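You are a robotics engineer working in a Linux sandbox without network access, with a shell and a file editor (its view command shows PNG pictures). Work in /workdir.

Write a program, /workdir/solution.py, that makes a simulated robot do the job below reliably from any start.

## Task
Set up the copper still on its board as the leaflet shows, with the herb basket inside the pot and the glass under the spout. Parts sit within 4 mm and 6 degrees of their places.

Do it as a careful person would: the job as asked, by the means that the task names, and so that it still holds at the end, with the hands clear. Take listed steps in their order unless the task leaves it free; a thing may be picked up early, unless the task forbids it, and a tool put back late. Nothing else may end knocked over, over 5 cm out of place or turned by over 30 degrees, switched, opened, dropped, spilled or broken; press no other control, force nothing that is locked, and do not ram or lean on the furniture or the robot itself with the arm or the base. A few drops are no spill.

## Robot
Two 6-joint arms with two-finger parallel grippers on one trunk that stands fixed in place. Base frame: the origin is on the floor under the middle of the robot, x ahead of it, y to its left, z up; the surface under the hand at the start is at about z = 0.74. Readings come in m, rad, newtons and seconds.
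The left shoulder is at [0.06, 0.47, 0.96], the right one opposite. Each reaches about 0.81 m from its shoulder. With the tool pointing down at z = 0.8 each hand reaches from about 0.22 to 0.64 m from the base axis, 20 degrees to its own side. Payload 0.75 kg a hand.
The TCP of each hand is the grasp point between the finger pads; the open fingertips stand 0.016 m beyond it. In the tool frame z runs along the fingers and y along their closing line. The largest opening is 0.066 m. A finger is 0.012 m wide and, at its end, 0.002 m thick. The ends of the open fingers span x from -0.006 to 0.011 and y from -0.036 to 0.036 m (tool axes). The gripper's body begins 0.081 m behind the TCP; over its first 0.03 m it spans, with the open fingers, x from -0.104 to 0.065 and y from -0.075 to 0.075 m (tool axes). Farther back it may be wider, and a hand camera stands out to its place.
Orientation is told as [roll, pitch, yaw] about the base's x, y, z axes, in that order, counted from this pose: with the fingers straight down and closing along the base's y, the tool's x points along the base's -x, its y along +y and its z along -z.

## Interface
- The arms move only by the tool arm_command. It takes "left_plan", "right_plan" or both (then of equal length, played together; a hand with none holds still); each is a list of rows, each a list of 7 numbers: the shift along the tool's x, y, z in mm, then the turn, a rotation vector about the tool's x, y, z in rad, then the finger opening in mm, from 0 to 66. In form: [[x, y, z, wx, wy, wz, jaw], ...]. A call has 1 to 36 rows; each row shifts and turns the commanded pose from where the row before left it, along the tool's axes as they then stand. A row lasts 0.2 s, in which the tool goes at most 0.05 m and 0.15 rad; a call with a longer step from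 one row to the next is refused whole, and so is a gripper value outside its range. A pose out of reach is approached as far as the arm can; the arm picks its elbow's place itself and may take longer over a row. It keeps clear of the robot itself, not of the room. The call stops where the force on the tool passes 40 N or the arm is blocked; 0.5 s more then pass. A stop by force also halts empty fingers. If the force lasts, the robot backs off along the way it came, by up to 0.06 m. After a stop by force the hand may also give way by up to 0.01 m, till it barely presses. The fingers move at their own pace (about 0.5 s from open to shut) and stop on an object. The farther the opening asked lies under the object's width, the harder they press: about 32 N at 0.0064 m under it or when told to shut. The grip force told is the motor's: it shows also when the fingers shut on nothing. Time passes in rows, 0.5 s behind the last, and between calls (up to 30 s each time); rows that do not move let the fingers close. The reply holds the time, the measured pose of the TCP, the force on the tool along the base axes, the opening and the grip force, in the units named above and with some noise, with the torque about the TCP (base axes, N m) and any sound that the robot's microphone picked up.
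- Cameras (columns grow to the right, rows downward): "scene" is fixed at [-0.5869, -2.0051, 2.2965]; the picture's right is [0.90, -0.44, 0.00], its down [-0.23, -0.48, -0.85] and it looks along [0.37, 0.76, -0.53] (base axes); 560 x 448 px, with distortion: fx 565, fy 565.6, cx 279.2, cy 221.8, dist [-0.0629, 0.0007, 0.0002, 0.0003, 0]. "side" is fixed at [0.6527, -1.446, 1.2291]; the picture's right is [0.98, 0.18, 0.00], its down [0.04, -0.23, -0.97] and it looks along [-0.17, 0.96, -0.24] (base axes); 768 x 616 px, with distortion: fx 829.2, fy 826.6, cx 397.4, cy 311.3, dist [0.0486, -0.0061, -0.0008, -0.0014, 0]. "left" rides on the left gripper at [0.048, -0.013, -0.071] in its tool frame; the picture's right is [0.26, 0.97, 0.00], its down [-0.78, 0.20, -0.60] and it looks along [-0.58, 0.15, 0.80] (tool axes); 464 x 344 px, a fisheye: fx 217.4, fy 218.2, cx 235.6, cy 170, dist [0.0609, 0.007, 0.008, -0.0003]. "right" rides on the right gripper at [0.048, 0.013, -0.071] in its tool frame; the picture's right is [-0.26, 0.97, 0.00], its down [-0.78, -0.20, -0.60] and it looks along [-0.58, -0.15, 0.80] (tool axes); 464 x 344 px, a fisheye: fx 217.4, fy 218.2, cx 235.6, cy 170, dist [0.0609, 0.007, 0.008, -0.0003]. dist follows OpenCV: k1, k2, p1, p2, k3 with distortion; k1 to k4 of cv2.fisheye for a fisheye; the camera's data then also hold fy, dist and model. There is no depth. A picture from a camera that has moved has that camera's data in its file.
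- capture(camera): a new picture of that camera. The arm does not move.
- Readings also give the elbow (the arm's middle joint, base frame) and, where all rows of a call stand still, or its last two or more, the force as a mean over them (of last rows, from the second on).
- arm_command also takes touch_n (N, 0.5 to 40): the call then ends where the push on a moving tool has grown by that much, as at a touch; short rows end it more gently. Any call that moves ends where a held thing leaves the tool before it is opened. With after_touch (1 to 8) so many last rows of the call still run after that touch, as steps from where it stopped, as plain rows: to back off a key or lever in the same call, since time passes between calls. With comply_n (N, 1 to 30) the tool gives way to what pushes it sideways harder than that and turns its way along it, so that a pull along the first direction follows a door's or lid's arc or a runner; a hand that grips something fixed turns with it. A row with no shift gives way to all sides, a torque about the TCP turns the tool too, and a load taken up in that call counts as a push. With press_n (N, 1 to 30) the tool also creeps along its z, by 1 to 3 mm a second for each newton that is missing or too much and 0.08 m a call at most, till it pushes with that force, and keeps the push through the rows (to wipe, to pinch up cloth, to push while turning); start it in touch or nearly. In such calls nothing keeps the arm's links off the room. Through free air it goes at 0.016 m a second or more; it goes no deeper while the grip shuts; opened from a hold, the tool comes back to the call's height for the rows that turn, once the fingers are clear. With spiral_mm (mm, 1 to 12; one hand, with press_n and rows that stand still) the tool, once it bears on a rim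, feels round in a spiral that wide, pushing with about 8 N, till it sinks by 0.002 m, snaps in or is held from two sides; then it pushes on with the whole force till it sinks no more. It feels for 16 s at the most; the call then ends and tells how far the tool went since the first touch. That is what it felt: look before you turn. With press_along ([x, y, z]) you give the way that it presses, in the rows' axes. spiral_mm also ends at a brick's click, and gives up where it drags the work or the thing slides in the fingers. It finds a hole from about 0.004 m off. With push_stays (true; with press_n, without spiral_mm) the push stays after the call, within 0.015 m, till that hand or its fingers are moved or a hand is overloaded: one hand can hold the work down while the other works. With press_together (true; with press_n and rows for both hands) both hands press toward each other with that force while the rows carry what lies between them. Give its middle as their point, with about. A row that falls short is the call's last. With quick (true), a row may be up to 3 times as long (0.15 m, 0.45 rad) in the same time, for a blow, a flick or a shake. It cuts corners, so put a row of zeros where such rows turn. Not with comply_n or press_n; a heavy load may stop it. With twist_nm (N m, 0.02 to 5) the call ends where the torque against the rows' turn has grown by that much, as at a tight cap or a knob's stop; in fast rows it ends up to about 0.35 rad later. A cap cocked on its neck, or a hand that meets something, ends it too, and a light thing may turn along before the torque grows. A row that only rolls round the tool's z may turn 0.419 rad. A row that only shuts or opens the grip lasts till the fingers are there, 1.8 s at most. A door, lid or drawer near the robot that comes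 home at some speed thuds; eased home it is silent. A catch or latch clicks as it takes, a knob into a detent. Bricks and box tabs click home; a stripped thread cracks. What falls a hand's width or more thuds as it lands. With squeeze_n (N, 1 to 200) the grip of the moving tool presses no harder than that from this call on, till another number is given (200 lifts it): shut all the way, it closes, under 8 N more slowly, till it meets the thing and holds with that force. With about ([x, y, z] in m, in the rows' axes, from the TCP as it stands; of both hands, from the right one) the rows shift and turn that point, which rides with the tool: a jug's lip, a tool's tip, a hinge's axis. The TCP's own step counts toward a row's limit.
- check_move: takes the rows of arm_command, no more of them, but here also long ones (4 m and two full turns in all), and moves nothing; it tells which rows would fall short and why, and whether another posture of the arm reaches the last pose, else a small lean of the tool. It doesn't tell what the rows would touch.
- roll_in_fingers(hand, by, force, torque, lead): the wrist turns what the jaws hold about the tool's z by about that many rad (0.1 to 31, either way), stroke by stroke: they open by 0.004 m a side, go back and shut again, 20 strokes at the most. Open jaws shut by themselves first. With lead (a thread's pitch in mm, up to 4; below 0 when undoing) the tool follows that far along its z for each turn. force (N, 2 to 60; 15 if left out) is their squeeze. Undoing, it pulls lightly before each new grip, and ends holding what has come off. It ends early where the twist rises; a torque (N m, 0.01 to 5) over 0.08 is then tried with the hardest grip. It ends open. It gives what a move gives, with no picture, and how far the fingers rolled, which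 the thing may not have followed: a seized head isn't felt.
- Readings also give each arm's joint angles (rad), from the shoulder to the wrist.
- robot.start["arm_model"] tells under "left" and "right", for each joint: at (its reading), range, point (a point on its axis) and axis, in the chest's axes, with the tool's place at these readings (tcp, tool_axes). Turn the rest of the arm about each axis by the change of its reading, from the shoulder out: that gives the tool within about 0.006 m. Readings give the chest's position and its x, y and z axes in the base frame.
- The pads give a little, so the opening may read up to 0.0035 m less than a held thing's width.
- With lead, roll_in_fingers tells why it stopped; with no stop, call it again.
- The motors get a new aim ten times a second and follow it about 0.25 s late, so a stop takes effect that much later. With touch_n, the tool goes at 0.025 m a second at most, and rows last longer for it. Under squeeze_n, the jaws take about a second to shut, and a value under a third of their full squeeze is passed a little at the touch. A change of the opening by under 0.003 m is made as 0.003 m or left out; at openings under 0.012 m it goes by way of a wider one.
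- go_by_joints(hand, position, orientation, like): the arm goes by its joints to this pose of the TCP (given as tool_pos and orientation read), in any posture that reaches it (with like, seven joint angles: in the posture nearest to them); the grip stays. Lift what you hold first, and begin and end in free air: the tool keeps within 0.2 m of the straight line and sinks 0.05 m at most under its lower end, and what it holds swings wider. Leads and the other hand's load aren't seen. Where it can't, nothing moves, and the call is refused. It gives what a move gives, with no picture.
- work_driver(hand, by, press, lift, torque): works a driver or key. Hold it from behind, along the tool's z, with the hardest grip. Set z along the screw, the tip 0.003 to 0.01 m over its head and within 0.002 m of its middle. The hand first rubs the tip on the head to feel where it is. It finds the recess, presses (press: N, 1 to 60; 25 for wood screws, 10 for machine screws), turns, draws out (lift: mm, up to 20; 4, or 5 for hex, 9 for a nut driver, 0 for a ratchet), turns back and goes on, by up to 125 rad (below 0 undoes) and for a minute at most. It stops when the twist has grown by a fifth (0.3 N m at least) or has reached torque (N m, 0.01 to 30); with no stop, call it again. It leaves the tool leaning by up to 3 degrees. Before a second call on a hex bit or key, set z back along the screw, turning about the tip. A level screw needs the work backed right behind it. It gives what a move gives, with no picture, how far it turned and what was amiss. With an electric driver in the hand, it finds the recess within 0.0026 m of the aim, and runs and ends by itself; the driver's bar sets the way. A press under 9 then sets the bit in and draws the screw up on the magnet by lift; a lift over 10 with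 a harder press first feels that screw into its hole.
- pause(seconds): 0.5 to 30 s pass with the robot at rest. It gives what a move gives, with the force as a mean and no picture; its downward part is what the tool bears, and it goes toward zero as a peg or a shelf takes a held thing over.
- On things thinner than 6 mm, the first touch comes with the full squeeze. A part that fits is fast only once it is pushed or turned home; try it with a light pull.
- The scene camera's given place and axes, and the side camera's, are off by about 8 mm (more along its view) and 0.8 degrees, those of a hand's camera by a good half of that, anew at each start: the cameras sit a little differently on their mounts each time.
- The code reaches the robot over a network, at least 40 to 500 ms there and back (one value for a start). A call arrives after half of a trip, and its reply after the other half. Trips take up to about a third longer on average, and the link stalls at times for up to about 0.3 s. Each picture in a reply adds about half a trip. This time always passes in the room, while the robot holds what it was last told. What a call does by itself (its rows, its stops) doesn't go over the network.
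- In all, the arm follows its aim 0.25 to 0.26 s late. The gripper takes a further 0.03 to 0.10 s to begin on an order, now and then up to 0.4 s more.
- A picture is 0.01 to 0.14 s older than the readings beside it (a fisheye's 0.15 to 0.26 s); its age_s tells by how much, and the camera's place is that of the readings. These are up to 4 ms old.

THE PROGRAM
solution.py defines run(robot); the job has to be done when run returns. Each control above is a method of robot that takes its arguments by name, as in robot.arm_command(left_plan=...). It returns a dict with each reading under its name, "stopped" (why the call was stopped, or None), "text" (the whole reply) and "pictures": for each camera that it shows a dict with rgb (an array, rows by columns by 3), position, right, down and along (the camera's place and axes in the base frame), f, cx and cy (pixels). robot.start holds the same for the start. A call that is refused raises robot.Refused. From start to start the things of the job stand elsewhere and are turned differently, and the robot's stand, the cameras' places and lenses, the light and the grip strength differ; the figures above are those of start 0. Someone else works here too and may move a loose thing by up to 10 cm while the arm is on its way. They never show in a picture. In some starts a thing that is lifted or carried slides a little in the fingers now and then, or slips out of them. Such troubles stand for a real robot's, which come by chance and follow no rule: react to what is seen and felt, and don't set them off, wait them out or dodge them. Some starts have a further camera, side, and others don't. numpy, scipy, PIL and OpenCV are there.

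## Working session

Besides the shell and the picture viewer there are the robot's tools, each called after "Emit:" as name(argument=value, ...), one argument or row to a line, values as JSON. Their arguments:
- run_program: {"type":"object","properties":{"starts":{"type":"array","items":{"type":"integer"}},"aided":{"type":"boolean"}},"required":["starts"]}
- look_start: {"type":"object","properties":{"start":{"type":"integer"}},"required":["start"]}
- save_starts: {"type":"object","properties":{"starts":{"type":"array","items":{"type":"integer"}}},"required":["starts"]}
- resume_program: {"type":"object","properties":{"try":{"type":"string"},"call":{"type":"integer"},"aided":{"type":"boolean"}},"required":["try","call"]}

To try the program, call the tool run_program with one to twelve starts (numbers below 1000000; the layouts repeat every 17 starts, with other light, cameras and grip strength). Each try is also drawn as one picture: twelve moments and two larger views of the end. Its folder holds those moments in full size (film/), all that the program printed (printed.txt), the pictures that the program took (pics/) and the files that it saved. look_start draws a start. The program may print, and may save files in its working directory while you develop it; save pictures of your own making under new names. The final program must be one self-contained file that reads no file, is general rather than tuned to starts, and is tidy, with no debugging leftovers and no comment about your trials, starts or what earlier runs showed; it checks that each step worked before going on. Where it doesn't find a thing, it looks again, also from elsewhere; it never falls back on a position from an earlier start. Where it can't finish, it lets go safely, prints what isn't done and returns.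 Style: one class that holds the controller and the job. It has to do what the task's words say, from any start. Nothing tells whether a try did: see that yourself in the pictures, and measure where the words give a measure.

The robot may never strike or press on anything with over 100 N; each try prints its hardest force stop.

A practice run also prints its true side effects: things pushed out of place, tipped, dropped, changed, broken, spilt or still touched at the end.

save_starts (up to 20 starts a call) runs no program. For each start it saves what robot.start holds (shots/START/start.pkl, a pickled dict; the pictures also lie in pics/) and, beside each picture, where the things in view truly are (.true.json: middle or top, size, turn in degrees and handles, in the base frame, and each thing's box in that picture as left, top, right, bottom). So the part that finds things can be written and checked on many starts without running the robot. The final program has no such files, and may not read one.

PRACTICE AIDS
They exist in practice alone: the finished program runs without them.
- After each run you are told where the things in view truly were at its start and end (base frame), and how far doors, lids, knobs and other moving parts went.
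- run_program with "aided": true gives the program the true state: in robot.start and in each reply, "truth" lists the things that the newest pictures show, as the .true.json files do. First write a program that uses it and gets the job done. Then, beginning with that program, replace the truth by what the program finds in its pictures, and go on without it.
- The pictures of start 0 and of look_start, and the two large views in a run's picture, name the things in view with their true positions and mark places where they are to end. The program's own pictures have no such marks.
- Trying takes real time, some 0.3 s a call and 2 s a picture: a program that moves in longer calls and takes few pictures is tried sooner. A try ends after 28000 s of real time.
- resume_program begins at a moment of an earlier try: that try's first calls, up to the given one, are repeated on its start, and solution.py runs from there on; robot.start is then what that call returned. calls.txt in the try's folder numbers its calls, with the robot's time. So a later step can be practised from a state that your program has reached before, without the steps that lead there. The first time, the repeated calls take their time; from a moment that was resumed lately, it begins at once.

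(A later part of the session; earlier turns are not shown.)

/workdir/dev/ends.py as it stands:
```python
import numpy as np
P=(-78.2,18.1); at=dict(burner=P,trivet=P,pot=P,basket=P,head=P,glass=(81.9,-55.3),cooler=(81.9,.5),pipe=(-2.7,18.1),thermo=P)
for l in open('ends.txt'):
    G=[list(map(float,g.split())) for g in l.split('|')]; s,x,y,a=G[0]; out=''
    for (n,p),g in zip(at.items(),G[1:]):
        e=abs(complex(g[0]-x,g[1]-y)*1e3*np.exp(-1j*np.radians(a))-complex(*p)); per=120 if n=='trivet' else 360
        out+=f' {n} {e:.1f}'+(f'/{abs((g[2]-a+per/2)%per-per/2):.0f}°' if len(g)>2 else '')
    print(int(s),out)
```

Emit:
run_program(
  starts=[216,217,218,219,220,221,222,223],
)

```text
start 216: the program ran to its end; ended at 964 s after 479 calls; force stops 0; side effects: none; picture: runs/037_start216/film.png
truly, at the start (base frame, m): still board middle [0.472, -0.06, 0.798], turned -90.0 degrees; spirit burner middle [0.372, 0.265, 0.761], turned 126.0 degrees; still trivet middle [0.609, 0.335, 0.773], turned -169.0 degrees; copper still pot middle [0.489, 0.183, 0.792], turned -81.0 degrees; herb basket middle [0.451, 0.345, 0.772], turned -101.0 degrees; onion shaped still head middle [0.65, 0.129, 0.791], turned -51.0 degrees; little green glass middle [0.329, -0.056, 0.767], turned -9.0 degrees; worm cooler middle [0.317, -0.319, 0.788], turned 157.0 degrees; swan neck pipe middle [0.556, -0.41, 0.82], turned -100.0 degrees; dial thermometer middle [0.613, -0.115, 0.761], turned 2.0 degrees; thermometer holder middle [0.465, -0.285, 0.753], turned -90.0 degrees
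truly, at the end (base frame, m): still board middle [0.472, -0.06, 0.798], turned -90.0 degrees; spirit burner middle [0.489, 0.019, 0.779], turned 19.0 degrees; still trivet middle [0.49, 0.017, 0.791], turned 150.0 degrees; copper still pot middle [0.49, 0.017, 0.868], turned -63.0 degrees; herb basket middle [0.491, 0.017, 0.914], turned -12.0 degrees; onion shaped still head middle [0.491, 0.018, 0.959], turned -85.0 degrees; little green glass middle [0.417, -0.141, 0.785], turned -69.0 degrees; worm cooler middle [0.473, -0.142, 0.888], turned -90.0 degrees; swan neck pipe middle [0.491, -0.057, 0.988], turned -90.0 degrees; dial thermometer middle [0.492, 0.018, 1.057], turned -48.0 degrees; thermometer holder middle [0.465, -0.285, 0.753], turned -90.0 degrees; pipe rest middle [0.555, -0.418, 0.791], turned -100.0 degrees
The still is set up.

start 217: the program ran to its end; ended at 1350 s after 654 calls; force stops 0; side effects: none; picture: runs/037_start217/film.png
truly, at the start (base frame, m): still board middle [0.438, -0.027, 0.798], turned -89.0 degrees; spirit burner middle [0.306, 0.216, 0.761], turned 60.0 degrees; still trivet middle [0.357, 0.347, 0.773], turned -174.0 degrees; copper still pot middle [0.514, 0.26, 0.792], turned -59.0 degrees; herb basket middle [0.64, 0.105, 0.772], turned 2.0 degrees; onion shaped still head middle [0.523, 0.412, 0.791], turned 97.0 degrees; little green glass middle [0.3, -0.078, 0.767], turned 74.0 degrees; worm cooler middle [0.464, -0.497, 0.788], turned -6.0 degrees; swan neck pipe middle [0.665, -0.231, 0.82], turned -84.0 degrees; dial thermometer middle [0.357, -0.221, 0.761], turned -39.0 degrees; thermometer holder middle [0.465, -0.235, 0.753], turned -90.0 degrees; pipe rest middle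 [0.666, -0.235, 0.791], turned -84.0 degrees
truly, at the end (base frame, m): still board middle [0.438, -0.027, 0.798], turned -89.0 degrees; spirit burner middle [0.454, 0.052, 0.779], turned -100.0 degrees; still trivet middle [0.455, 0.051, 0.791], turned 151.0 degrees; copper still pot middle [0.456, 0.05, 0.868], turned -77.0 degrees; herb basket middle [0.457, 0.051, 0.914], turned 24.0 degrees; onion shaped still head middle [0.456, 0.051, 0.959], turned 89.0 degrees; little green glass middle [0.385, -0.11, 0.785], turned -158.0 degrees; worm cooler middle [0.441, -0.108, 0.888], turned -88.0 degrees; swan neck pipe middle [0.457, -0.024, 0.988], turned -89.0 degrees; dial thermometer middle [0.456, 0.053, 1.057], turned -148.0 degrees; thermometer holder middle [0.465, -0.235, 0.753], turned -90.0 degrees
Trouble with the basket: the left arm was stopped: stopped in row 6 (left hand): the held thing left the tool; the commanded pose is now the measured one
Trouble with the basket: the left arm was stopped: stopped in row 14 (left hand): the held thing left the tool; the commanded pose is now the measured one
Trouble with the cooler: the cooler is not where it was
The still is set up.

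start 218: the program ran to its end; ended at 864 s after 500 calls; force stops 0; side effects: none; picture: runs/037_start218/film.png
truly, at the start (base frame, m): still board middle [0.455, -0.13, 0.798], turned -93.0 degrees; spirit burner middle [0.383, 0.084, 0.761], turned 124.0 degrees; still trivet middle [0.375, 0.24, 0.773], turned 48.0 degrees; copper still pot middle [0.568, 0.151, 0.792], turned -50.0 degrees; herb basket middle [0.564, 0.33, 0.772], turned -99.0 degrees; onion shaped still head middle [0.764, 0.216, 0.791], turned -110.0 degrees; little green glass middle [0.64, -0.111, 0.767], turned -137.0 degrees; worm cooler middle [0.517, -0.44, 0.788], turned -88.0 degrees; swan neck pipe middle [0.63, -0.4, 0.82], turned -90.0 degrees; dial thermometer middle [0.7, -0.439, 0.761], turned 94.0 degrees; thermometer holder middle [0.515, -0.335, 0.753], turned -90.0 degrees; pipe rest middle [0.63, -0.405, 0.791], turned -90.0 degrees
truly, at the end (base frame, m): still board middle [0.455, -0.13, 0.798], turned -93.0 degrees; spirit burner middle [0.477, -0.054, 0.779], turned 80.0 degrees; still trivet middle [0.479, -0.054, 0.791], turned -93.0 degrees; copper still pot middle [0.48, -0.053, 0.868], turned -88.0 degrees; herb basket middle [0.48, -0.052, 0.914], turned 161.0 degrees; onion shaped still head middle [0.48, -0.053, 0.959], turned -111.0 degrees; little green glass middle [0.395, -0.208, 0.785], turned 139.0 degrees; worm cooler middle [0.451, -0.213, 0.888], turned -95.0 degrees; swan neck pipe middle [0.475, -0.129, 0.988], turned -94.0 degrees; dial thermometer middle [0.481, -0.053, 1.057], turned 100.0 degrees; thermometer holder middle [0.515, -0.335, 0.753], turned -90.0 degrees
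The still is set up.

start 219: the program ran to its end; ended at 953 s after 520 calls; force stops 0; side effects: none; picture: runs/037_start219/film.png
truly, at the start (base frame, m): still board middle [0.444, -0.044, 0.798], turned -92.0 degrees; spirit burner middle [0.3, 0.045, 0.761], turned 149.0 degrees; still trivet middle [0.338, 0.31, 0.773], turned 124.0 degrees; copper still pot middle [0.501, 0.233, 0.792], turned -74.0 degrees; herb basket middle [0.504, 0.419, 0.772], turned 70.0 degrees; onion shaped still head middle [0.632, -0.028, 0.791], turned 172.0 degrees; little green glass middle [0.295, -0.236, 0.767], turned -4.0 degrees; worm cooler middle [0.37, -0.447, 0.788], turned 27.0 degrees; swan neck pipe middle [0.673, -0.265, 0.82], turned -86.0 degrees; dial thermometer middle [0.62, -0.113, 0.761], turned 13.0 degrees; thermometer holder middle [0.465, -0.285, 0.753], turned -90.0 degrees
truly, at the end (base frame, m): still board middle [0.445, -0.044, 0.798], turned -92.0 degrees; spirit burner middle [0.464, 0.034, 0.779], turned -158.0 degrees; still trivet middle [0.465, 0.034, 0.791], turned -92.0 degrees; copper still pot middle [0.466, 0.033, 0.868], turned -122.0 degrees; herb basket middle [0.465, 0.033, 0.914], turned 74.0 degrees; onion shaped still head middle [0.466, 0.033, 0.959], turned 138.0 degrees; little green glass middle [0.386, -0.124, 0.785], turned 106.0 degrees; worm cooler middle [0.442, -0.125, 0.888], turned -94.0 degrees; swan neck pipe middle [0.463, -0.043, 0.988], turned -92.0 degrees; dial thermometer middle [0.466, 0.032, 1.057], turned -21.0 degrees; thermometer holder middle [0.465, -0.285, 0.753], turned -90.0 degrees
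Trouble with the trivet: the left arm was stopped: stopped in row 9 (left hand): the held thing left the tool; the commanded pose is now the measured one
The still is set up.

start 220: the program ran to its end; ended at 944 s after 485 calls; force stops 0; side effects: none; picture: runs/037_start220/film.png
truly, at the start (base frame, m): still board middle [0.477, -0.044, 0.798], turned -92.0 degrees; spirit burner middle [0.623, 0.108, 0.761], turned -122.0 degrees; still trivet middle [0.411, 0.397, 0.773], turned -60.0 degrees; copper still pot middle [0.475, 0.195, 0.792], turned -85.0 degrees; herb basket middle [0.32, 0.091, 0.772], turned 75.0 degrees; onion shaped still head middle [0.586, 0.355, 0.791], turned -171.0 degrees; little green glass middle [0.365, -0.315, 0.767], turned -85.0 degrees; worm cooler middle [0.404, -0.452, 0.788], turned -18.0 degrees; swan neck pipe middle [0.595, -0.377, 0.82], turned -101.0 degrees; dial thermometer middle [0.292, -0.27, 0.761], turned 137.0 degrees; thermometer holder middle [0.465, -0.285, 0.753], turned -90.0 degrees; pipe rest middle [0.594, -0.381, 0.791], turned -101.0 degrees
truly, at the end (base frame, m): still board middle [0.477, -0.044, 0.798], turned -92.0 degrees; spirit burner middle [0.497, 0.033, 0.779], turned -158.0 degrees; still trivet middle [0.497, 0.034, 0.791], turned 28.0 degrees; copper still pot middle [0.497, 0.033, 0.868], turned -28.0 degrees; herb basket middle [0.498, 0.033, 0.914], turned -143.0 degrees; onion shaped still head middle [0.498, 0.033, 0.959], turned 51.0 degrees; little green glass middle [0.42, -0.124, 0.785], turned 41.0 degrees; worm cooler middle [0.475, -0.126, 0.888], turned -93.0 degrees; swan neck pipe middle [0.496, -0.043, 0.988], turned -92.0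 degrees; dial thermometer middle [0.499, 0.034, 1.057], turned 41.0 degrees; thermometer holder middle [0.465, -0.285, 0.753], turned -90.0 degrees
Trouble with the basket: the left arm was stopped: stopped in row 6 (left hand): the held thing left the tool; the commanded pose is now the measured one
The still is set up.

start 221: the program ran to its end; ended at 1099 s after 625 calls; force stops 0; side effects: none; picture: runs/037_start221/film.png
truly, at the start (base frame, m): still board middle [0.473, -0.024, 0.798], turned -165.0 degrees; spirit burner middle [0.437, 0.195, 0.761], turned -146.0 degrees; still trivet middle [0.335, 0.319, 0.773], turned -83.0 degrees; copper still pot middle [0.519, 0.336, 0.792], turned -175.0 degrees; herb basket middle [0.747, 0.358, 0.772], turned -114.0 degrees; onion shaped still head middle [0.662, 0.183, 0.791], turned -108.0 degrees; little green glass middle [0.349, -0.209, 0.767], turned -179.0 degrees; worm cooler middle [0.421, -0.415, 0.788], turned -83.0 degrees; swan neck pipe middle [0.545, -0.334, 0.82], turned -86.0 degrees; dial thermometer middle [0.636, -0.303, 0.761], turned 118.0 degrees; thermometer holder middle [0.465, -0.285, 0.753], turned -90.0 degrees
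truly, at the end (base frame, m): still board middle [0.473, -0.024, 0.798], turned -165.0 degrees; spirit burner middle [0.553, -0.019, 0.779], turned 102.0 degrees; still trivet middle [0.553, -0.021, 0.791], turned -44.0 degrees; copper still pot middle [0.552, -0.019, 0.868], turned 115.0 degrees; herb basket middle [0.553, -0.02, 0.914], turned -105.0 degrees; onion shaped still head middle [0.552, -0.02, 0.959], turned -131.0 degrees; little green glass middle [0.378, 0.007, 0.785], turned -119.0 degrees; worm cooler middle [0.394, -0.045, 0.888], turned -165.0 degrees; swan neck pipe middle [0.479, -0.04, 0.988], turned -164.0 degrees; dial thermometer middle [0.551, -0.019, 1.057], turned 106.0 degrees; thermometer holder middle [0.465, -0.285, 0.753], turned -90.0 degrees; pipe rest middle [0.546, -0.338, 0.791], turned -86.0 degrees
Trouble with the pot: the left arm was stopped: stopped in row 5 (left hand): the held thing left the tool; the commanded pose is now the measured one
The still is set up.

start 222: the program ran to its end; ended at 882 s after 520 calls; force stops 0; side effects: none; picture: runs/037_start222/film.png
truly, at the start (base frame, m): still board middle [0.455, -0.055, 0.798], turned 29.0 degrees; spirit burner middle [0.342, 0.153, 0.761], turned 18.0 degrees; still trivet middle [0.346, 0.271, 0.773], turned 90.0 degrees; copper still pot middle [0.503, 0.235, 0.792], turned 118.0 degrees; herb basket middle [0.555, 0.416, 0.772], turned 111.0 degrees; onion shaped still head middle [0.671, 0.261, 0.791], turned -100.0 degrees; little green glass middle [0.362, -0.315, 0.767], turned -22.0 degrees; worm cooler middle [0.385, -0.43, 0.788], turned -99.0 degrees; swan neck pipe middle [0.605, -0.342, 0.82], turned -70.0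 degrees; dial thermometer middle [0.496, -0.432, 0.761], turned -24.0 degrees; thermometer holder middle [0.465, -0.285, 0.753], turned -90.0 degrees; pipe rest middle [0.607, -0.346, 0.791], turned -70.0 degrees
truly, at the end (base frame, m): still board middle [0.455, -0.055, 0.798], turned 29.0 degrees; spirit burner middle [0.378, -0.078, 0.779], turned -115.0 degrees; still trivet middle [0.377, -0.077, 0.791], turned 149.0 degrees; copper still pot middle [0.376, -0.077, 0.868], turned 143.0 degrees; onion shaped still head middle [0.376, -0.077, 0.959], turned -116.0 degrees; little green glass middle [0.554, -0.064, 0.785], turned 127.0 degrees; worm cooler middle [0.526, -0.016, 0.888], turned 28.0 degrees; swan neck pipe middle [0.443, -0.04, 0.988], turned 29.0 degrees; dial thermometer middle [0.376, -0.076, 1.057], turned -63.0 degrees; thermometer holder middle [0.465, -0.285, 0.753], turned -90.0 degrees
The still is set up.

start 223: the program ran to its end; ended at 1037 s after 576 calls; force stops 0; side effects: none; picture: runs/037_start223/film.png
truly, at the start (base frame, m): still board middle [0.587, 0.084, 0.798], turned -94.0 degrees; spirit burner middle [0.301, 0.013, 0.761], turned -67.0 degrees; still trivet middle [0.404, 0.436, 0.773], turned 15.0 degrees; copper still pot middle [0.381, 0.198, 0.792], turned 163.0 degrees; herb basket middle [0.555, 0.35, 0.772], turned 126.0 degrees; onion shaped still head middle [0.574, 0.553, 0.791], turned -177.0 degrees; little green glass middle [0.535, -0.396, 0.767], turned -41.0 degrees; worm cooler middle [0.373, -0.268, 0.788], turned -7.0 degrees; swan neck pipe middle [0.59, -0.218, 0.82], turned -78.0 degrees; dial thermometer middle [0.413, -0.122, 0.761], turned 31.0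 degrees; thermometer holder middle [0.465, -0.185, 0.753], turned -90.0 degrees
truly, at the end (base frame, m): still board middle [0.587, 0.084, 0.798], turned -94.0 degrees; spirit burner middle [0.61, 0.161, 0.779], turned 5.0 degrees; still trivet middle [0.611, 0.161, 0.791], turned -93.0 degrees; copper still pot middle [0.61, 0.16, 0.868], turned -61.0 degrees; herb basket middle [0.61, 0.16, 0.914], turned 178.0 degrees; onion shaped still head middle [0.611, 0.161, 0.959], turned -138.0 degrees; little green glass middle [0.528, 0.005, 0.785], turned -97.0 degrees; worm cooler middle [0.583, 0.002, 0.888], turned -94.0 degrees; swan neck pipe middle [0.606, 0.086, 0.988], turned -93.0 degrees; dial thermometer middle [0.61, 0.162, 1.057], turned 73.0 degrees
The still is set up.
```

```bash
cd /workdir/dev; cp ends.txt ends_old.txt; cat > ends.txt <<E
216 0.472 -0.06 -90 | 0.489 0.019 | 0.49 0.017 150 | 0.49 0.017 | 0.491 0.017 | 0.491 0.018 | 0.417 -0.141 | 0.473 -0.142 -90 | 0.491 -0.057 -90 | 0.492 0.018
217 0.438 -0.027 -89 | 0.454 0.052 | 0.455 0.051 151 | 0.456 0.05 | 0.457 0.051 | 0.456 0.051 | 0.385 -0.11 | 0.441 -0.108 -88 | 0.457 -0.024 -89 | 0.456 0.053
218 0.455 -0.13 -93 | 0.477 -0.054 | 0.479 -0.054 -93 | 0.48 -0.053 | 0.48 -0.052 | 0.48 -0.053 | 0.395 -0.208 | 0.451 -0.213 -95 | 0.475 -0.129 -94 | 0.481 -0.053
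219 0.445 -0.044 -92 | 0.464 0.034 | 0.465 0.034 -92 | 0.466 0.033 | 0.465 0.033 | 0.466 0.033 | 0.386 -0.124 | 0.442 -0.125 -94 | 0.463 -0.043 -92 | 0.466 0.032
220 0.477 -0.044 -92 | 0.497 0.033 | 0.497 0.034 28 | 0.497 0.033 | 0.498 0.033 | 0.498 0.033 | 0.42 -0.124 | 0.475 -0.126 -93 | 0.496 -0.043 -92 | 0.499 0.034
221 0.473 -0.024 -165 | 0.553 -0.019 | 0.553 -0.021 -44 | 0.552 -0.019 | 0.553 -0.02 | 0.552 -0.02 | 0.378 0.007 | 0.394 -0.045 -165 | 0.479 -0.04 -164 | 0.551 -0.019
222 0.455 -0.055 29 | 0.378 -0.078 | 0.377 -0.077 149 | 0.376 -0.077 | 0.376 -0.077 | 0.376 -0.077 | 0.554 -0.064 | 0.526 -0.016 28 | 0.443 -0.04 29 | 0.376 -0.076
223 0.587 0.084 -94 | 0.61 0.161 | 0.611 0.161 -93 | 0.61 0.16 | 0.61 0.16 | 0.611 0.161 | 0.528 0.005 | 0.583 0.002 -94 | 0.606 0.086 -93 | 0.61 0.162
E
python ends.py; cat pl.py; ls ../runs/037_start222 ../runs/037_start222/film; ls ../runs/037_start222/pics | wc -l
```

```text
216  burner 1.4 trivet 1.2/0° pot 1.2 basket 1.5 head 0.9 glass 0.9 cooler 0.5/0° pipe 0.9/0° thermo 1.9
217  burner 0.9 trivet 0.6/0° pot 2.0 basket 2.3 head 1.4 glass 0.9 cooler 1.4/1° pipe 1.0/0° thermo 2.0
218  burner 1.2 trivet 2.2/0° pot 2.8 basket 3.0 head 2.8 glass 1.0 cooler 1.2/2° pipe 1.9/1° thermo 3.8
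219  burner 1.9 trivet 0.9/0° pot 0.6 basket 1.0 head 0.6 glass 0.9 cooler 1.1/2° pipe 1.1/0° thermo 1.5
220  burner 1.0 trivet 0.9/0° pot 1.0 basket 0.6 head 0.6 glass 1.1 cooler 0.4/1° pipe 1.3/0° thermo 1.3
221  burner 2.3 trivet 0.3/1° pot 2.6 basket 1.3 head 1.7 glass 2.0 cooler 0.7/0° pipe 1.5/1° thermo 3.2
222  burner 0.9 trivet 0.8/0° pot 1.8 basket 1.8 head 1.8 glass 0.7 cooler 1.2/1° pipe 1.0/0° thermo 2.1
223  burner 0.6 trivet 0.6/1° pot 0.9 basket 0.9 head 0.6 glass 2.2 cooler 1.2/0° pipe 0.9/1° thermo 1.4
import sys,glob,json,cv2,numpy as np,os
tiles=[]
for run in sorted(glob.glob(f'/workdir/runs/{sys.argv[1]}_*')):
    fs=sorted(glob.glob(run+'/pics/*.png'),key=lambda f:int(os.path.basename(f).split('_')[0]))[-6:-4]; col=[]
    for f in fs:
        im=cv2.imread(f)[::-1,::-1]; h=im.shape[0]; im=im[h-175:h-5,60:404]; col.append(cv2.putText(cv2.resize(im,None,fx=1.3,fy=1.3,interpolation=cv2.INTER_CUBIC),run[-3:]+' '+os.path.basename(f),(3,14),0,.5,(0,0,255),2))
    tiles.append(np.hstack(col))
if len(tiles)%2: tiles.append(0*tiles[0])
cv2.imwrite('a.png',np.vstack([np.hstack(tiles[i:i+2]) for i in range(0,len(tiles),2)]))
../runs/037_start222:
calls.txt
film
film.png
pics
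printed.txt
solution.py

../runs/037_start222/film:
00_0s.png
01_29s.png
02_63s.png
03_100s.png
04_165s.png
05_217s.png
06_277s.png
07_357s.png
08_446s.png
09_587s.png
10_742s.png
11_882s.png
468
```

View /workdir/runs/037_start222/film.png

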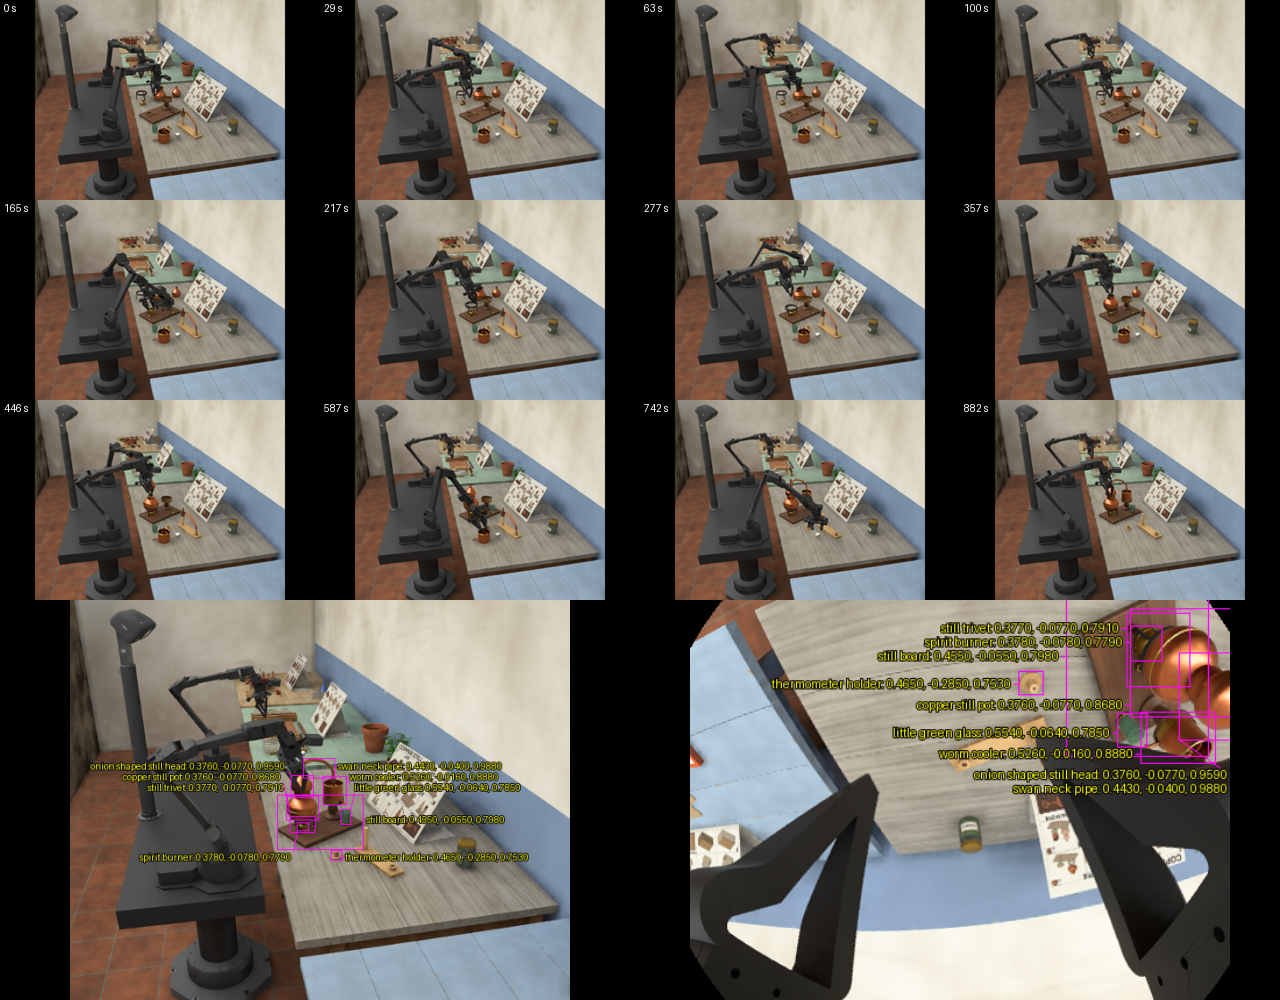

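```bash
cd /workdir/dev; export OMP_NUM_THREADS=1 OPENBLAS_NUM_THREADS=1; cat z28.py; python z28.py 028 | tail -12; cat ends_old.txt ends.txt > ends_all.txt; sed 's/ends.txt/ends_all.txt/' ends.py > ends2.py; python ends2.py; cat ../src/2_parts.py; grep -n "seat=\|entry\|release" ../src/5_grasps.py
```

```text
from sv import *
at={'burner':POT_AT,'trivet':POT_AT,'pot':POT_AT,'basket':POT_AT,'head':POT_AT,'thermometer':POT_AT,'glass':GLASS_AT,'cooler':(81.9,.5),'pipe':(-2.7,18.1)}
R={n:[] for n in at}; S={n:[] for n in at}
for run in RUNS:
    if run<sys.argv[1] or 'home: 9' not in open(f'/workdir/runs/{run}/printed.txt').read(): continue
    D,n,T=pickle.load(open(f'/workdir/runs/{run}/st/end.pkl','rb')); t=T['board'][0]; B=StillBuilder.__new__(StillBuilder); B.__dict__.update(D)
    b=frame(t['centre'])@spin(np.radians(t['yaw'])); s=''
    for n in at:
        t=T[n][0]; e=apply(inverse(b),np.array(t['centre']))[:2]*1e3-at[n]; dy=np.degrees(wrapped(np.radians(t['yaw']-T['board'][0]['yaw']),PERIOD[n])) if n in PERIOD else 0
        R[n].append([*e,np.hypot(*e),t['tilt'],abs(dy)])
        if n not in('cooler','pipe'): S[n].append(np.hypot(*(apply(inverse(B.pose('board'))@B.pose(n),middle_of(n))[:2]*1e3-at[n])))
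        if np.hypot(*e)>3 or t['tilt']>3 or abs(dy)>3: s+=f" {n} {np.hypot(*e):.1f} tilt {t['tilt']} dy {dy:.0f}"+(f' est {S[n][-1]:.1f}' if S[n] else '')
    if s: print(run,s)
for n,r in R.items(): r=np.array(r); print(n,len(r),'mean',r[:,:2].mean(0),'dist',np.percentile(r[:,2],[50,90,100]),'tilt',r[:,3].max(),'yaw',r[:,4].max(),'est',np.percentile(S[n],[50,90,100]) if S[n] else '')
033_start139  thermometer 0.2 tilt 6 dy 0 est 1.4
033_start151  cooler 2.9 tilt 0 dy -4
036_start211  thermometer 1.4 tilt 4 dy 0 est 1.3 cooler 0.9 tilt 0 dy -4
burner 36 mean [-0.02 -0.25] dist [0.89 1.6  1.84] tilt 0.0 yaw 0.0 est [0.89 1.17 1.24]
trivet 36 mean [-0.02 -0.14] dist [0.74 1.49 2.12] tilt 0.0 yaw 1.0000000000000269 est [0.78 1.14 1.3 ]
pot 36 mean [ 0.02 -0.21] dist [1.19 1.91 3.06] tilt 0.0 yaw 0.0 est [1.49 2.17 2.7 ]
basket 36 mean [-0.12 -0.14] dist [1.49 2.43 2.7 ] tilt 0.0 yaw 0.0 est [2.02 3.18 4.05]
head 36 mean [-0.12 -0.26] dist [1.22 2.32 3.06] tilt 0.0 yaw 0.0 est [1.59 2.45 2.66]
thermometer 36 mean [-0.21 -0.21] dist [1.55 2.77 3.8 ] tilt 7.0 yaw 0.0 est [1.7  2.76 3.2 ]
glass 36 mean [0.13 0.37] dist [0.96 1.68 2.26] tilt 0.0 yaw 0.0 est [0.78 1.69 1.99]
cooler 36 mean [-0.   -0.24] dist [0.81 1.57 2.89] tilt 0.0 yaw 4.000000000000005 est 
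pipe 36 mean [ 0.23 -0.13] dist [1.24 1.73 3.07] tilt 0.0 yaw 2.0000000000000027 est 
200  burner 0.6 trivet 0.6/0° pot 1.4 basket 0.6 head 1.4 glass 1.2 cooler 0.9/2° pipe 1.0/0° thermo 0.6
201  burner 1.4 trivet 1.4/0° pot 2.2 basket 2.2 head 2.2 glass 1.0 cooler 1.2/2° pipe 1.1/1° thermo 2.8
202  burner 0.9 trivet 0.9/0° pot 2.3 basket 1.9 head 2.9 glass 1.6 cooler 1.9/1° pipe 1.5/1° thermo 3.2
203  burner 0.5 trivet 1.0/0° pot 1.5 basket 1.5 head 1.3 glass 1.1 cooler 1.6/1° pipe 0.8/0° thermo 0.6
204  burner 1.3 trivet 0.3/0° pot 1.1 basket 0.8 head 1.1 glass 0.5 cooler 1.7/1° pipe 0.4/0° thermo 0.8
205  burner 1.2 trivet 0.8/0° pot 1.8 basket 1.8 head 0.8 glass 0.7 cooler 1.4/1° pipe 0.5/0° thermo 0.2
206  burner 0.6 trivet 0.9/0° pot 0.6 basket 0.6 head 0.6 glass 0.2 cooler 0.8/0° pipe 0.6/1° thermo 2.0
207  burner 0.9 trivet 0.9/1° pot 1.9 basket 2.9 head 2.0 glass 1.0 cooler 1.5/0° pipe 2.3/0° thermo 3.1
209  burner 0.6 trivet 1.5/0° pot 1.5 basket 1.5 head 1.9 glass 1.1 cooler 0.8/2° pipe 1.8/1° thermo 2.8
210  burner 1.6 trivet 0.5/1° pot 1.4 basket 1.9 head 1.3 glass 0.8 cooler 0.7/0° pipe 1.0/0° thermo 0.5
211  burner 0.4 trivet 0.9/0° pot 0.9 basket 2.2 head 0.9 glass 0.5 cooler 0.9/4° pipe 0.3/0° thermo 1.0
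212  burner 0.6 trivet 1.3/0° pot 1.3 basket 1.5 head 1.3 glass 0.1 cooler 1.3/2° pipe 0.2/1° thermo 1.3
213  burner 1.2 trivet 1.3/0° pot 2.1 basket 2.1 head 1.3 glass 1.5 cooler 1.6/0° pipe 2.4/0° thermo 1.3
214  burner 1.1 trivet 0.7/0° pot 1.9 basket 2.7 head 1.9 glass 0.3 cooler 0.7/1° pipe 0.9/1° thermo 1.1
215  burner 0.9 trivet 1.6/0° pot 1.6 basket 3.0 head 3.0 glass 0.5 cooler 0.7/1° pipe 1.3/1° thermo 0.9
216  burner 1.4 trivet 1.2/0° pot 1.2 basket 1.5 head 0.9 glass 0.9 cooler 0.5/0° pipe 0.9/0° thermo 1.9
217  burner 0.9 trivet 0.6/0° pot 2.0 basket 2.3 head 1.4 glass 0.9 cooler 1.4/1° pipe 1.0/0° thermo 2.0
218  burner 1.2 trivet 2.2/0° pot 2.8 basket 3.0 head 2.8 glass 1.0 cooler 1.2/2° pipe 1.9/1° thermo 3.8
219  burner 1.9 trivet 0.9/0° pot 0.6 basket 1.0 head 0.6 glass 0.9 cooler 1.1/2° pipe 1.1/0° thermo 1.5
220  burner 1.0 trivet 0.9/0° pot 1.0 basket 0.6 head 0.6 glass 1.1 cooler 0.4/1° pipe 1.3/0° thermo 1.3
221  burner 2.3 trivet 0.3/1° pot 2.6 basket 1.3 head 1.7 glass 2.0 cooler 0.7/0° pipe 1.5/1° thermo 3.2
222  burner 0.9 trivet 0.8/0° pot 1.8 basket 1.8 head 1.8 glass 0.7 cooler 1.2/1° pipe 1.0/0° thermo 2.1
223  burner 0.6 trivet 0.6/1° pot 0.9 basket 0.9 head 0.6 glass 2.2 cooler 1.2/0° pipe 0.9/1° thermo 1.4


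# ---------------------------------------------------------------- the parts
# Each part's frame lies in the middle of its foot, z up.

POT_AT, COOLER_AT, GLASS_AT = (-78.2, 18.1), (81.9, 18.0), (81.9, -55.3)
LEGS = [(46 * np.cos(a), 46 * np.sin(a)) for a in np.radians([90, 210, 330])]
PIPE_SPAN = 160

SHAPES = {
    "board": shape(
        slab(300, 180, 18, 3),
        ring(25.5, 27.8, 18, 23.8, at=POT_AT),
        *[ring(4.4, 7.7, 18, 25.8, at=np.add(POT_AT, leg)) for leg in LEGS],
        ring(19.4, 21.8, 18, 23.8, at=GLASS_AT),
        turned([(0, 18), (33.7, 18), (33.7, 25.9), (16.6, 36.1), (16.5, 40), (21.3, 57.7), (14.8, 81.5), (23, 82.5),
                (44.3, 90.9), (44.3, 100), (0, 100)], at=COOLER_AT),
        ring(41.4, 43.3, 100, 116, at=COOLER_AT, arc=(-79, 259))),
    "burner": shape(turned([(0, 0), (23.4, 0), (24.1, 1.2), *curve([(24.1, 20.7), (20.1, 26), (15, 28.8), (7, 29.3)]),
                            (7, 35.3), (2.9, 35.3), (2.9, 42), (0, 42)])),
    "trivet": shape(ring(42.3, 49.9, 54.4, 66), *[rod(3.3, 0, 54.4, at=leg) for leg in LEGS]),
    "pot": shape(turned([(0, 0), *curve([(40.9, 0), (53.7, 10), (59.3, 24), (60.4, 38), (57.2, 52), (48, 66),
                                         (35.6, 76.2), (26.4, 80.4)]), (26.4, 104), (24.6, 104)],
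                        hidden=[(24.6, 55), (0, 55)])),
    "basket": shape(turned([(0, 0), (23.2, 0), (23.2, 38.2), (27.2, 38.2), (27.2, 39.4), (20.5, 39.4)],
                           hidden=[(20.5, 2), (0, 2)]),
                    turned([(2.2, 34), (2.2, 46), (4.1, 46), (7, 48.3), (7, 61.7), (4.9, 64), (0, 64)],
                           hidden=[(0, 2), (2.2, 2)])),
    "head": shape(turned([(28, 0), (30.1, 0), *curve([(30.1, 16), (38.6, 25), (40.2, 38), (37.1, 51), (25.5, 63),
                                                      (16.2, 73), (10.7, 79.5)]), (10.7, 102), (7.7, 102)],
                         hidden=[(7.7, 70), (0, 70), (0, 45), (28, 40)])),
    "glass": shape(turned([(0, 0), (18, 0), (21.8, 55)], hidden=[(20, 55), (16.5, 7), (0, 7)])),
    "cooler": shape(turned([(0, 0), (39.8, 0), (39.8, 69.5), (41.3, 72.2), (36.7, 72.2)], hidden=[(37, 55), (0, 55)]),
                    turned([(9, 75), (9, 97), (7, 97)], hidden=[(7, 55), (9, 55)]),
                    tube(curve([(0, -39, 9.9), (0, -50, 9.9), (0, -60, 9.7), (0, -67, 8.6), (0, -72.9, 4.9)], 4),
                         3.5, 3.5)),
    "pipe": shape(turned([(11.8, 74.5), (14.7, 74.5), (14.7, 92.8), (8.6, 103.2), (6.5, 116), (6, 116.2), (6, 136),
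                          (3.5, 136)], hidden=[(3.5, 106), (0, 106), (0, 90), (11.8, 90)]),
                  tube(curve([(4, 0, 108), (25, 0, 115.4), (50, 0, 117), (75, 0, 110.8), (100, 0, 100.4),
                              (125, 0, 84.8), (149.7, 0, 60), (160, 0, 36), (PIPE_SPAN, 0, 18)], 10), 7.3, 4.7),
                  turned([(0, 0), (4.8, 0), (4.8, 18)], hidden=[(4, 22), (0, 22)], at=(PIPE_SPAN, 0))),
    "thermometer": shape(turned([(0, 29.7), (15.2, 29.7), (17, 32.2), (17, 40.6), (16, 42), (0, 42)]),
                         turned([(0, 0), (1.2, 0), (2.2, 3.5), (2.2, 29.7), (0, 29.7)])),
    "holder": shape(turned([(0, 0), (20, 0), (20, 4.5), (8.8, 4.5), (8.8, 27), (0, 27)])),
    "rest": shape(slab(220, 60, 12, 3), rod(10.6, 12, 102, at=(-80, 0)), ring(6.3, 13, 12, 24.2, at=(80, 0))),
}

COLOUR_OF = {"board": "dark wood", "rest": "pale wood", "pot": "copper", "cooler": "copper", "head": "copper",
             "pipe": "copper", "trivet": "iron", "basket": "brass", "burner": "brass", "glass": "green",
             "holder": "pale wood", "thermometer": "white"}
# After what turn about its upright a part looks the same again; the others are round.
PERIOD = {"board": 2 * np.pi, "rest": 2 * np.pi, "pipe": 2 * np.pi, "cooler": 2 * np.pi, "trivet": 2 * np.pi / 3}
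LONG = ("board", "rest", "pipe")
PIPE_ON_REST = 12 * MM
DIAL = UP * 36 * MM
ABOUT_DIAL = carried(frame(-DIAL))
SPOUT_BACK = np.array([(0, -48, 15), (0, -58, 15), (0, -68, 13.5)]) * MM


def turns_of(name, step):
    period = PERIOD.get(name, 2 * np.pi)
    return np.arange(0, period - 1e-6, step)


def middle_of(name):
    return (SHAPES[name].low + SHAPES[name].high) / 2


def laid(name, turn):
    """The pose of a part that is turned by a rotation vector and lies on the table, its middle over the origin."""
    pose = frame(axes=rotation(turn)) @ frame(-middle_of(name))
    return raised(pose, TABLE - apply(pose, SHAPES[name].cloud)[:, 2].min())


def stances(name, fallen):
    """The ways in which a part stands on the table, or else may lie there after a fall."""
    if not fallen:
        foot = frame(UP * (TABLE + PIPE_ON_REST * (name == "pipe")))
        return [foot @ spin(angle) for angle in turns_of(name, 6 * DEG)[:None if name in LONG else 1]]
    if name == "pipe":
        return [spin(angle) @ laid(name, [side * np.pi / 2, 0, 0])
                for side in (1, -1) for angle in turns_of(name, 0.17)]
    return [laid(name, [np.pi, 0, 0])] + [spin(angle) @ laid(name, [tilt * DEG, 0, 0])
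                                          for tilt in (-40, -65, -90, -115, -140) for angle in np.arange(0, 6.28, 0.35)]


# A thermometer that has toppled may hide its white dial: it lies on the dial, on the rim, or on rim and tip.
TOPPLED = {"thermometer": [np.array([spin(angle) @ laid("thermometer", [tilt * DEG, 0, 0]) for angle in angles])
                           for tilt, angles in ((180, [0]), (90, np.arange(0, 6.28, 0.35)),
                                                (64, np.arange(0, 6.28, 0.35)))]}
69:def part(name, grasps, mass, centre, support, seat, entry, leads=((0, 0, 0),), play=8, tips=(), release=-1):
70:    """A part goes `entry` deep into its seat, its `leads` first, and is let go `release` above it.
81:        centre=np.array(centre) * MM, support=support, seat=np.array(seat) * MM, entry=entry * MM,
82:        leads=np.array(leads) * MM, tips=[np.eye(4), *tips], release=release * MM)
85:PARTS = {entry.name: entry for entry in [  # in the order of the leaflet
104:         0.02, (0, 0, 35), "pipe", (0, 0, 116), 20, play=6, release=3.5),  # pressed down, it would lean in its socket
```

```bash
cd /workdir/dev; python pl.py 037; ls ../runs/037_start222/pics | grep png | tr '\n' ' ' | cut -c1-3000; awk '$2>350 && $2<470' ../runs/037_start222/calls.txt | grep capture | awk '{printf "%s:%s ",$1,$2}'
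```

```text
000_left.png 000_right.png 000_scene.png 000_side.png 008_left.png 010_left.png 013_left.png 015_left.png 018_left.png 020_left.png 023_left.png 025_left.png 028_left.png 030_left.png 034_right.png 037_right.png 039_right.png 042_right.png 044_right.png 047_right.png 049_right.png 052_right.png 055_right.png 057_right.png 062_left.png 064_left.png 066_left.png 071_left.png 074_left.png 078_left.png 081_right.png 084_left.png 086_right.png 088_left.png 089_right.png 092_left.png 093_right.png 095_left.png 096_right.png 098_left.png 100_left.png 101_right.png 105_left.png 107_left.png 109_left.png 113_left.png 119_left.png 122_left.png 124_right.png 127_left.png 130_right.png 132_left.png 133_right.png 135_left.png 136_right.png 138_left.png 140_right.png 146_left.png 147_right.png 152_left.png 153_right.png 156_left.png 157_right.png 160_left.png 161_right.png 163_left.png 165_left.png 166_right.png 170_left.png 172_left.png 174_left.png 179_left.png 182_left.png 186_left.png 188_right.png 190_left.png 192_right.png 195_left.png 196_right.png 198_left.png 199_right.png 201_left.png 203_left.png 204_right.png 208_left.png 210_left.png 212_left.png 217_left.png 220_left.png 224_left.png 226_right.png 231_left.png 233_right.png 239_left.png 240_right.png 245_left.png 246_right.png 251_left.png 252_right.png 255_left.png 256_right.png 260_left.png 261_right.png 263_left.png 264_right.png 266_left.png 267_right.png 269_left.png 270_right.png 272_left.png 273_right.png 275_left.png 276_right.png 278_left.png 280_left.png 281_right.png 285_left.png 287_left.png 289_left.png 294_left.png 297_left.png 301_left.png 303_right.png 305_left.png 307_right.png 311_left.png 312_right.png 317_left.png 318_right.png 320_left.png 321_right.png 324_left.png 325_right.png 327_left.png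 328_right.png 330_left.png 331_right.png 333_left.png 334_right.png 336_left.png 338_left.png 339_right.png 343_right.png 345_right.png 347_right.png 349_right.png 352_right.png 356_right.png 358_left.png 363_right.png 365_left.png 368_right.png 369_left.png 373_right.png 374_left.png 377_right.png 378_left.png 380_right.png 382_right.png 383_left.png 387_right.png 389_right.png 391_right.png 397_right.png 402_right.png 405_right.png 407_left.png 411_right.png 414_left.png 419_right.png 420_left.png 425_right.png 426_left.png 429_right.png 430_left.png 432_right.png 433_left.png 435_right.png 436_left.png 438_right.png 439_left.png 441_right.png 443_right.png 444_left.png 448_right.png 450_right.png 452_right.png 454_right.png 457_right.png 459_right.png 461_left.png 464_right.png 467_left.png 472_right.png 473_left.png 477_right.png 478_left.png 480_right.png 481_left.png 483_right.png 484_left.png 486_right.png 487_left.png 489_right.png 491_right.png 492_left.png 495_right.png 498_right.png 500_right.png 503_right.png 510_right.png 513_right.png 515_left.png 520_right.png 524_left.png 526_right.png 527_left.png 529_right.png 530_left.png 532_right.png 533_left.png 535_right.png 536_le
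195:358.4 197:363.2 202:368.9 204:372.7 209:378.4 210:378.6 215:384.3 216:384.5 221:390.3 222:390.5 225:393.5 226:393.6 229:396.6 230:396.8 232:398.3 233:398.5 235:400.3 236:400.5 238:402.3 239:402.5 241:404.4 242:404.6 244:406.8 245:406.9 247:408.5 249:411.0 250:411.3 253:423.7 255:425.7 257:427.7 262:433.7 265:437.0 268:447.4 270:453.5 272:455.2 274:463.4 278:467.7 279:467.9 
```

View /workdir/dev/a.png

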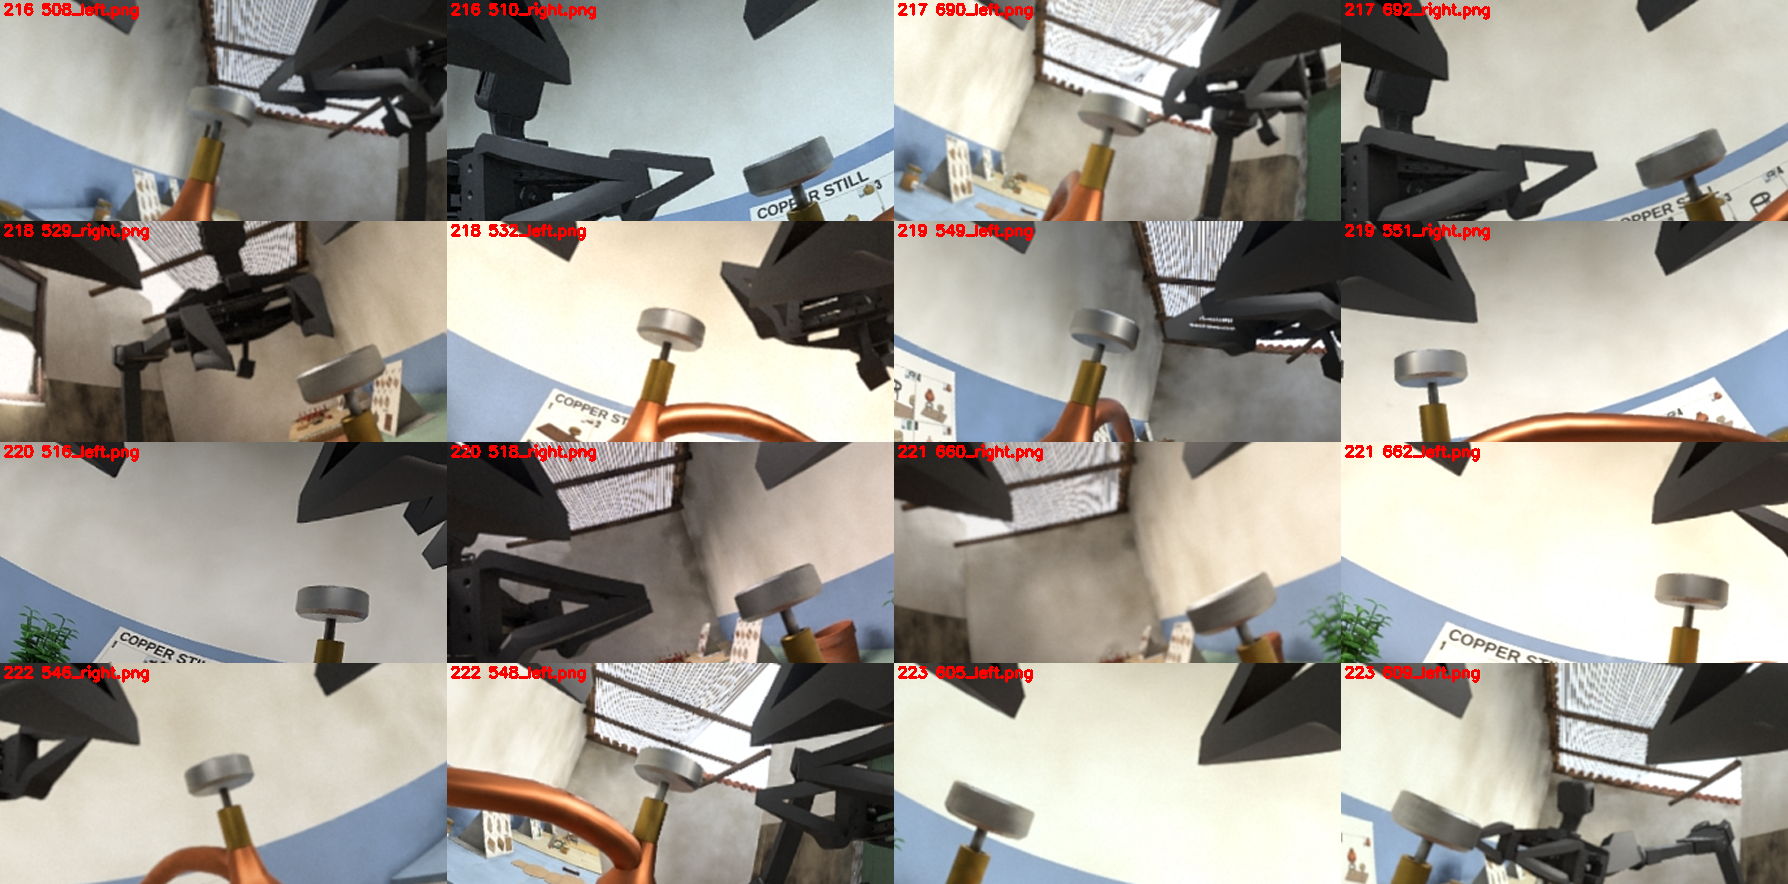

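```bash
cd /workdir/dev; python - <<E
import cv2,numpy as np
p='../runs/037_start222/pics/'
fs=['204_right','252_right','261_right','270_right','276_right','281_right','303_right','312_right','328_right']
t=[cv2.putText(cv2.imread(p+f+'.png')[::-1,::-1].copy(),f,(3,14),0,.5,(0,0,255),2) for f in fs]
cv2.imwrite('b.png',np.vstack([np.hstack(t[i:i+3]) for i in (0,3,6)]))
E
sed -n 60,110p ../src/5_grasps.py
```

```text
def tippings(radius, angle):
    """A round foot tipped over its edge, in eight directions."""
    edge = frame([radius * MM, 0, 0])
    tipped = edge @ frame(axes=rotation([0, angle * DEG, 0])) @ inverse(edge)
    return [spin(way) @ tipped @ spin(-way) for way in np.arange(8) * np.pi / 4]


def part(name, grasps, mass, centre, support, seat, entry, leads=((0, 0, 0),), play=8, tips=(), release=-1):
    """A part goes `entry` deep into its seat, its `leads` first, and is let go `release` above it.

    Each finger stands `play` off before it shuts. Where there is no room for the hand, the part may be let go in one
    of the poses `tips`, from which it rights itself.
    """
    frames, widths, kinds, costs = zip(*grasps)
    index = {kind: i for i, kind in enumerate(dict.fromkeys(kinds))}
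    widths = np.array(widths) * MM
    return SimpleNamespace(
        name=name, frames=np.array(frames), width=widths, opening=np.minimum(widths + 2 * play * MM, OPEN),
        kind=np.array([index[kind] for kind in kinds]), cost=np.array(costs, float), checked=False, mass=mass,
        centre=np.array(centre) * MM, support=support, seat=np.array(seat) * MM, entry=entry * MM,
        leads=np.array(leads) * MM, tips=[np.eye(4), *tips], release=release * MM)


PARTS = {entry.name: entry for entry in [  # in the order of the leaflet
    part("burner", upright_grasps(20, 47.8) + upright_grasps(24, 47.8, 0.5) + rescue_grasps(10, 47.8),
         0.08, (0, 0, 15), "board", (*POT_AT, 18), 6, play=6),
    part("trivet", ring_grasps(46, 60.5, 8) + ring_grasps(46, 57, 8, np.radians([120, 150, 180]))
         + rim_grasps(46, 60.2, 11.6),
         0.12, (0, 0, 52), "board", (*POT_AT, 18), 8, [(*leg, 0) for leg in LEGS]),
    part("pot", upright_grasps(93, 53) + rescue_grasps(95, 53), 0.25, (0, 0, 42), "trivet", (0, 0, 58), 8),
    part("basket", upright_grasps(57, 14) + rescue_grasps(17, 46.4), 0.03, (0, 0, 25), "pot", (0, 0, 66), 38),
    part("head", upright_grasps(92, 21) + rescue_grasps(94, 21), 0.12, (0, 0, 42), "pot", (0, 0, 92), 13.5),
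    part("glass", upright_grasps(44, 41.2) + upright_grasps(51, 42, 0.3, azimuths=FINE_TURNS) + rescue_grasps(12, 37.6),
         0.04, (0, 0, 24), "board", (*GLASS_AT, 18), 6, play=6, tips=tippings(18, 8) + tippings(18, 13)),
    part("cooler", upright_grasps(90, 17.8, round_part=False),
         0.25, (0, -2, 35), "board", (*COOLER_AT, 100), 16, [(0, 20, 0), (0, -20, 0)]),
    part("pipe", bar_grasps((52, 0, 116.8), -7, 13.2, 0) + bar_grasps((28, 0, 116), 10, 13.9, 0.7)
         + bar_grasps((85, 0, 107.1), -22, 12.3, 0.7) + bar_grasps((125, 0, 84.8), -38, 11.2, 3 * RESCUE)
         + upright_grasps(84, 29.4, 2 * RESCUE, False, np.radians([60, 75, 90, 105, 120, 240, 255, 270, 285, 300]),
                          np.arange(15, 136, 15) * DEG),
         0.07, (55, 0, 92), "head", (0, 0, 12), 17, [(0, 0, 74.5), (PIPE_SPAN, 0, 0)]),
    part("thermometer", upright_grasps(36.5, 34) + rescue_grasps(12, 4.4),
         0.02, (0, 0, 35), "pipe", (0, 0, 116), 20, play=6, release=3.5),  # pressed down, it would lean in its socket
]}
# What has to come off before a part can be moved.
COVERS = {"burner": ["trivet"], "trivet": ["pot"], "pot": ["head", "basket"], "basket": ["head"], "head": ["pipe"],
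          "cooler": ["pipe"], "pipe": ["thermometer"]}
```

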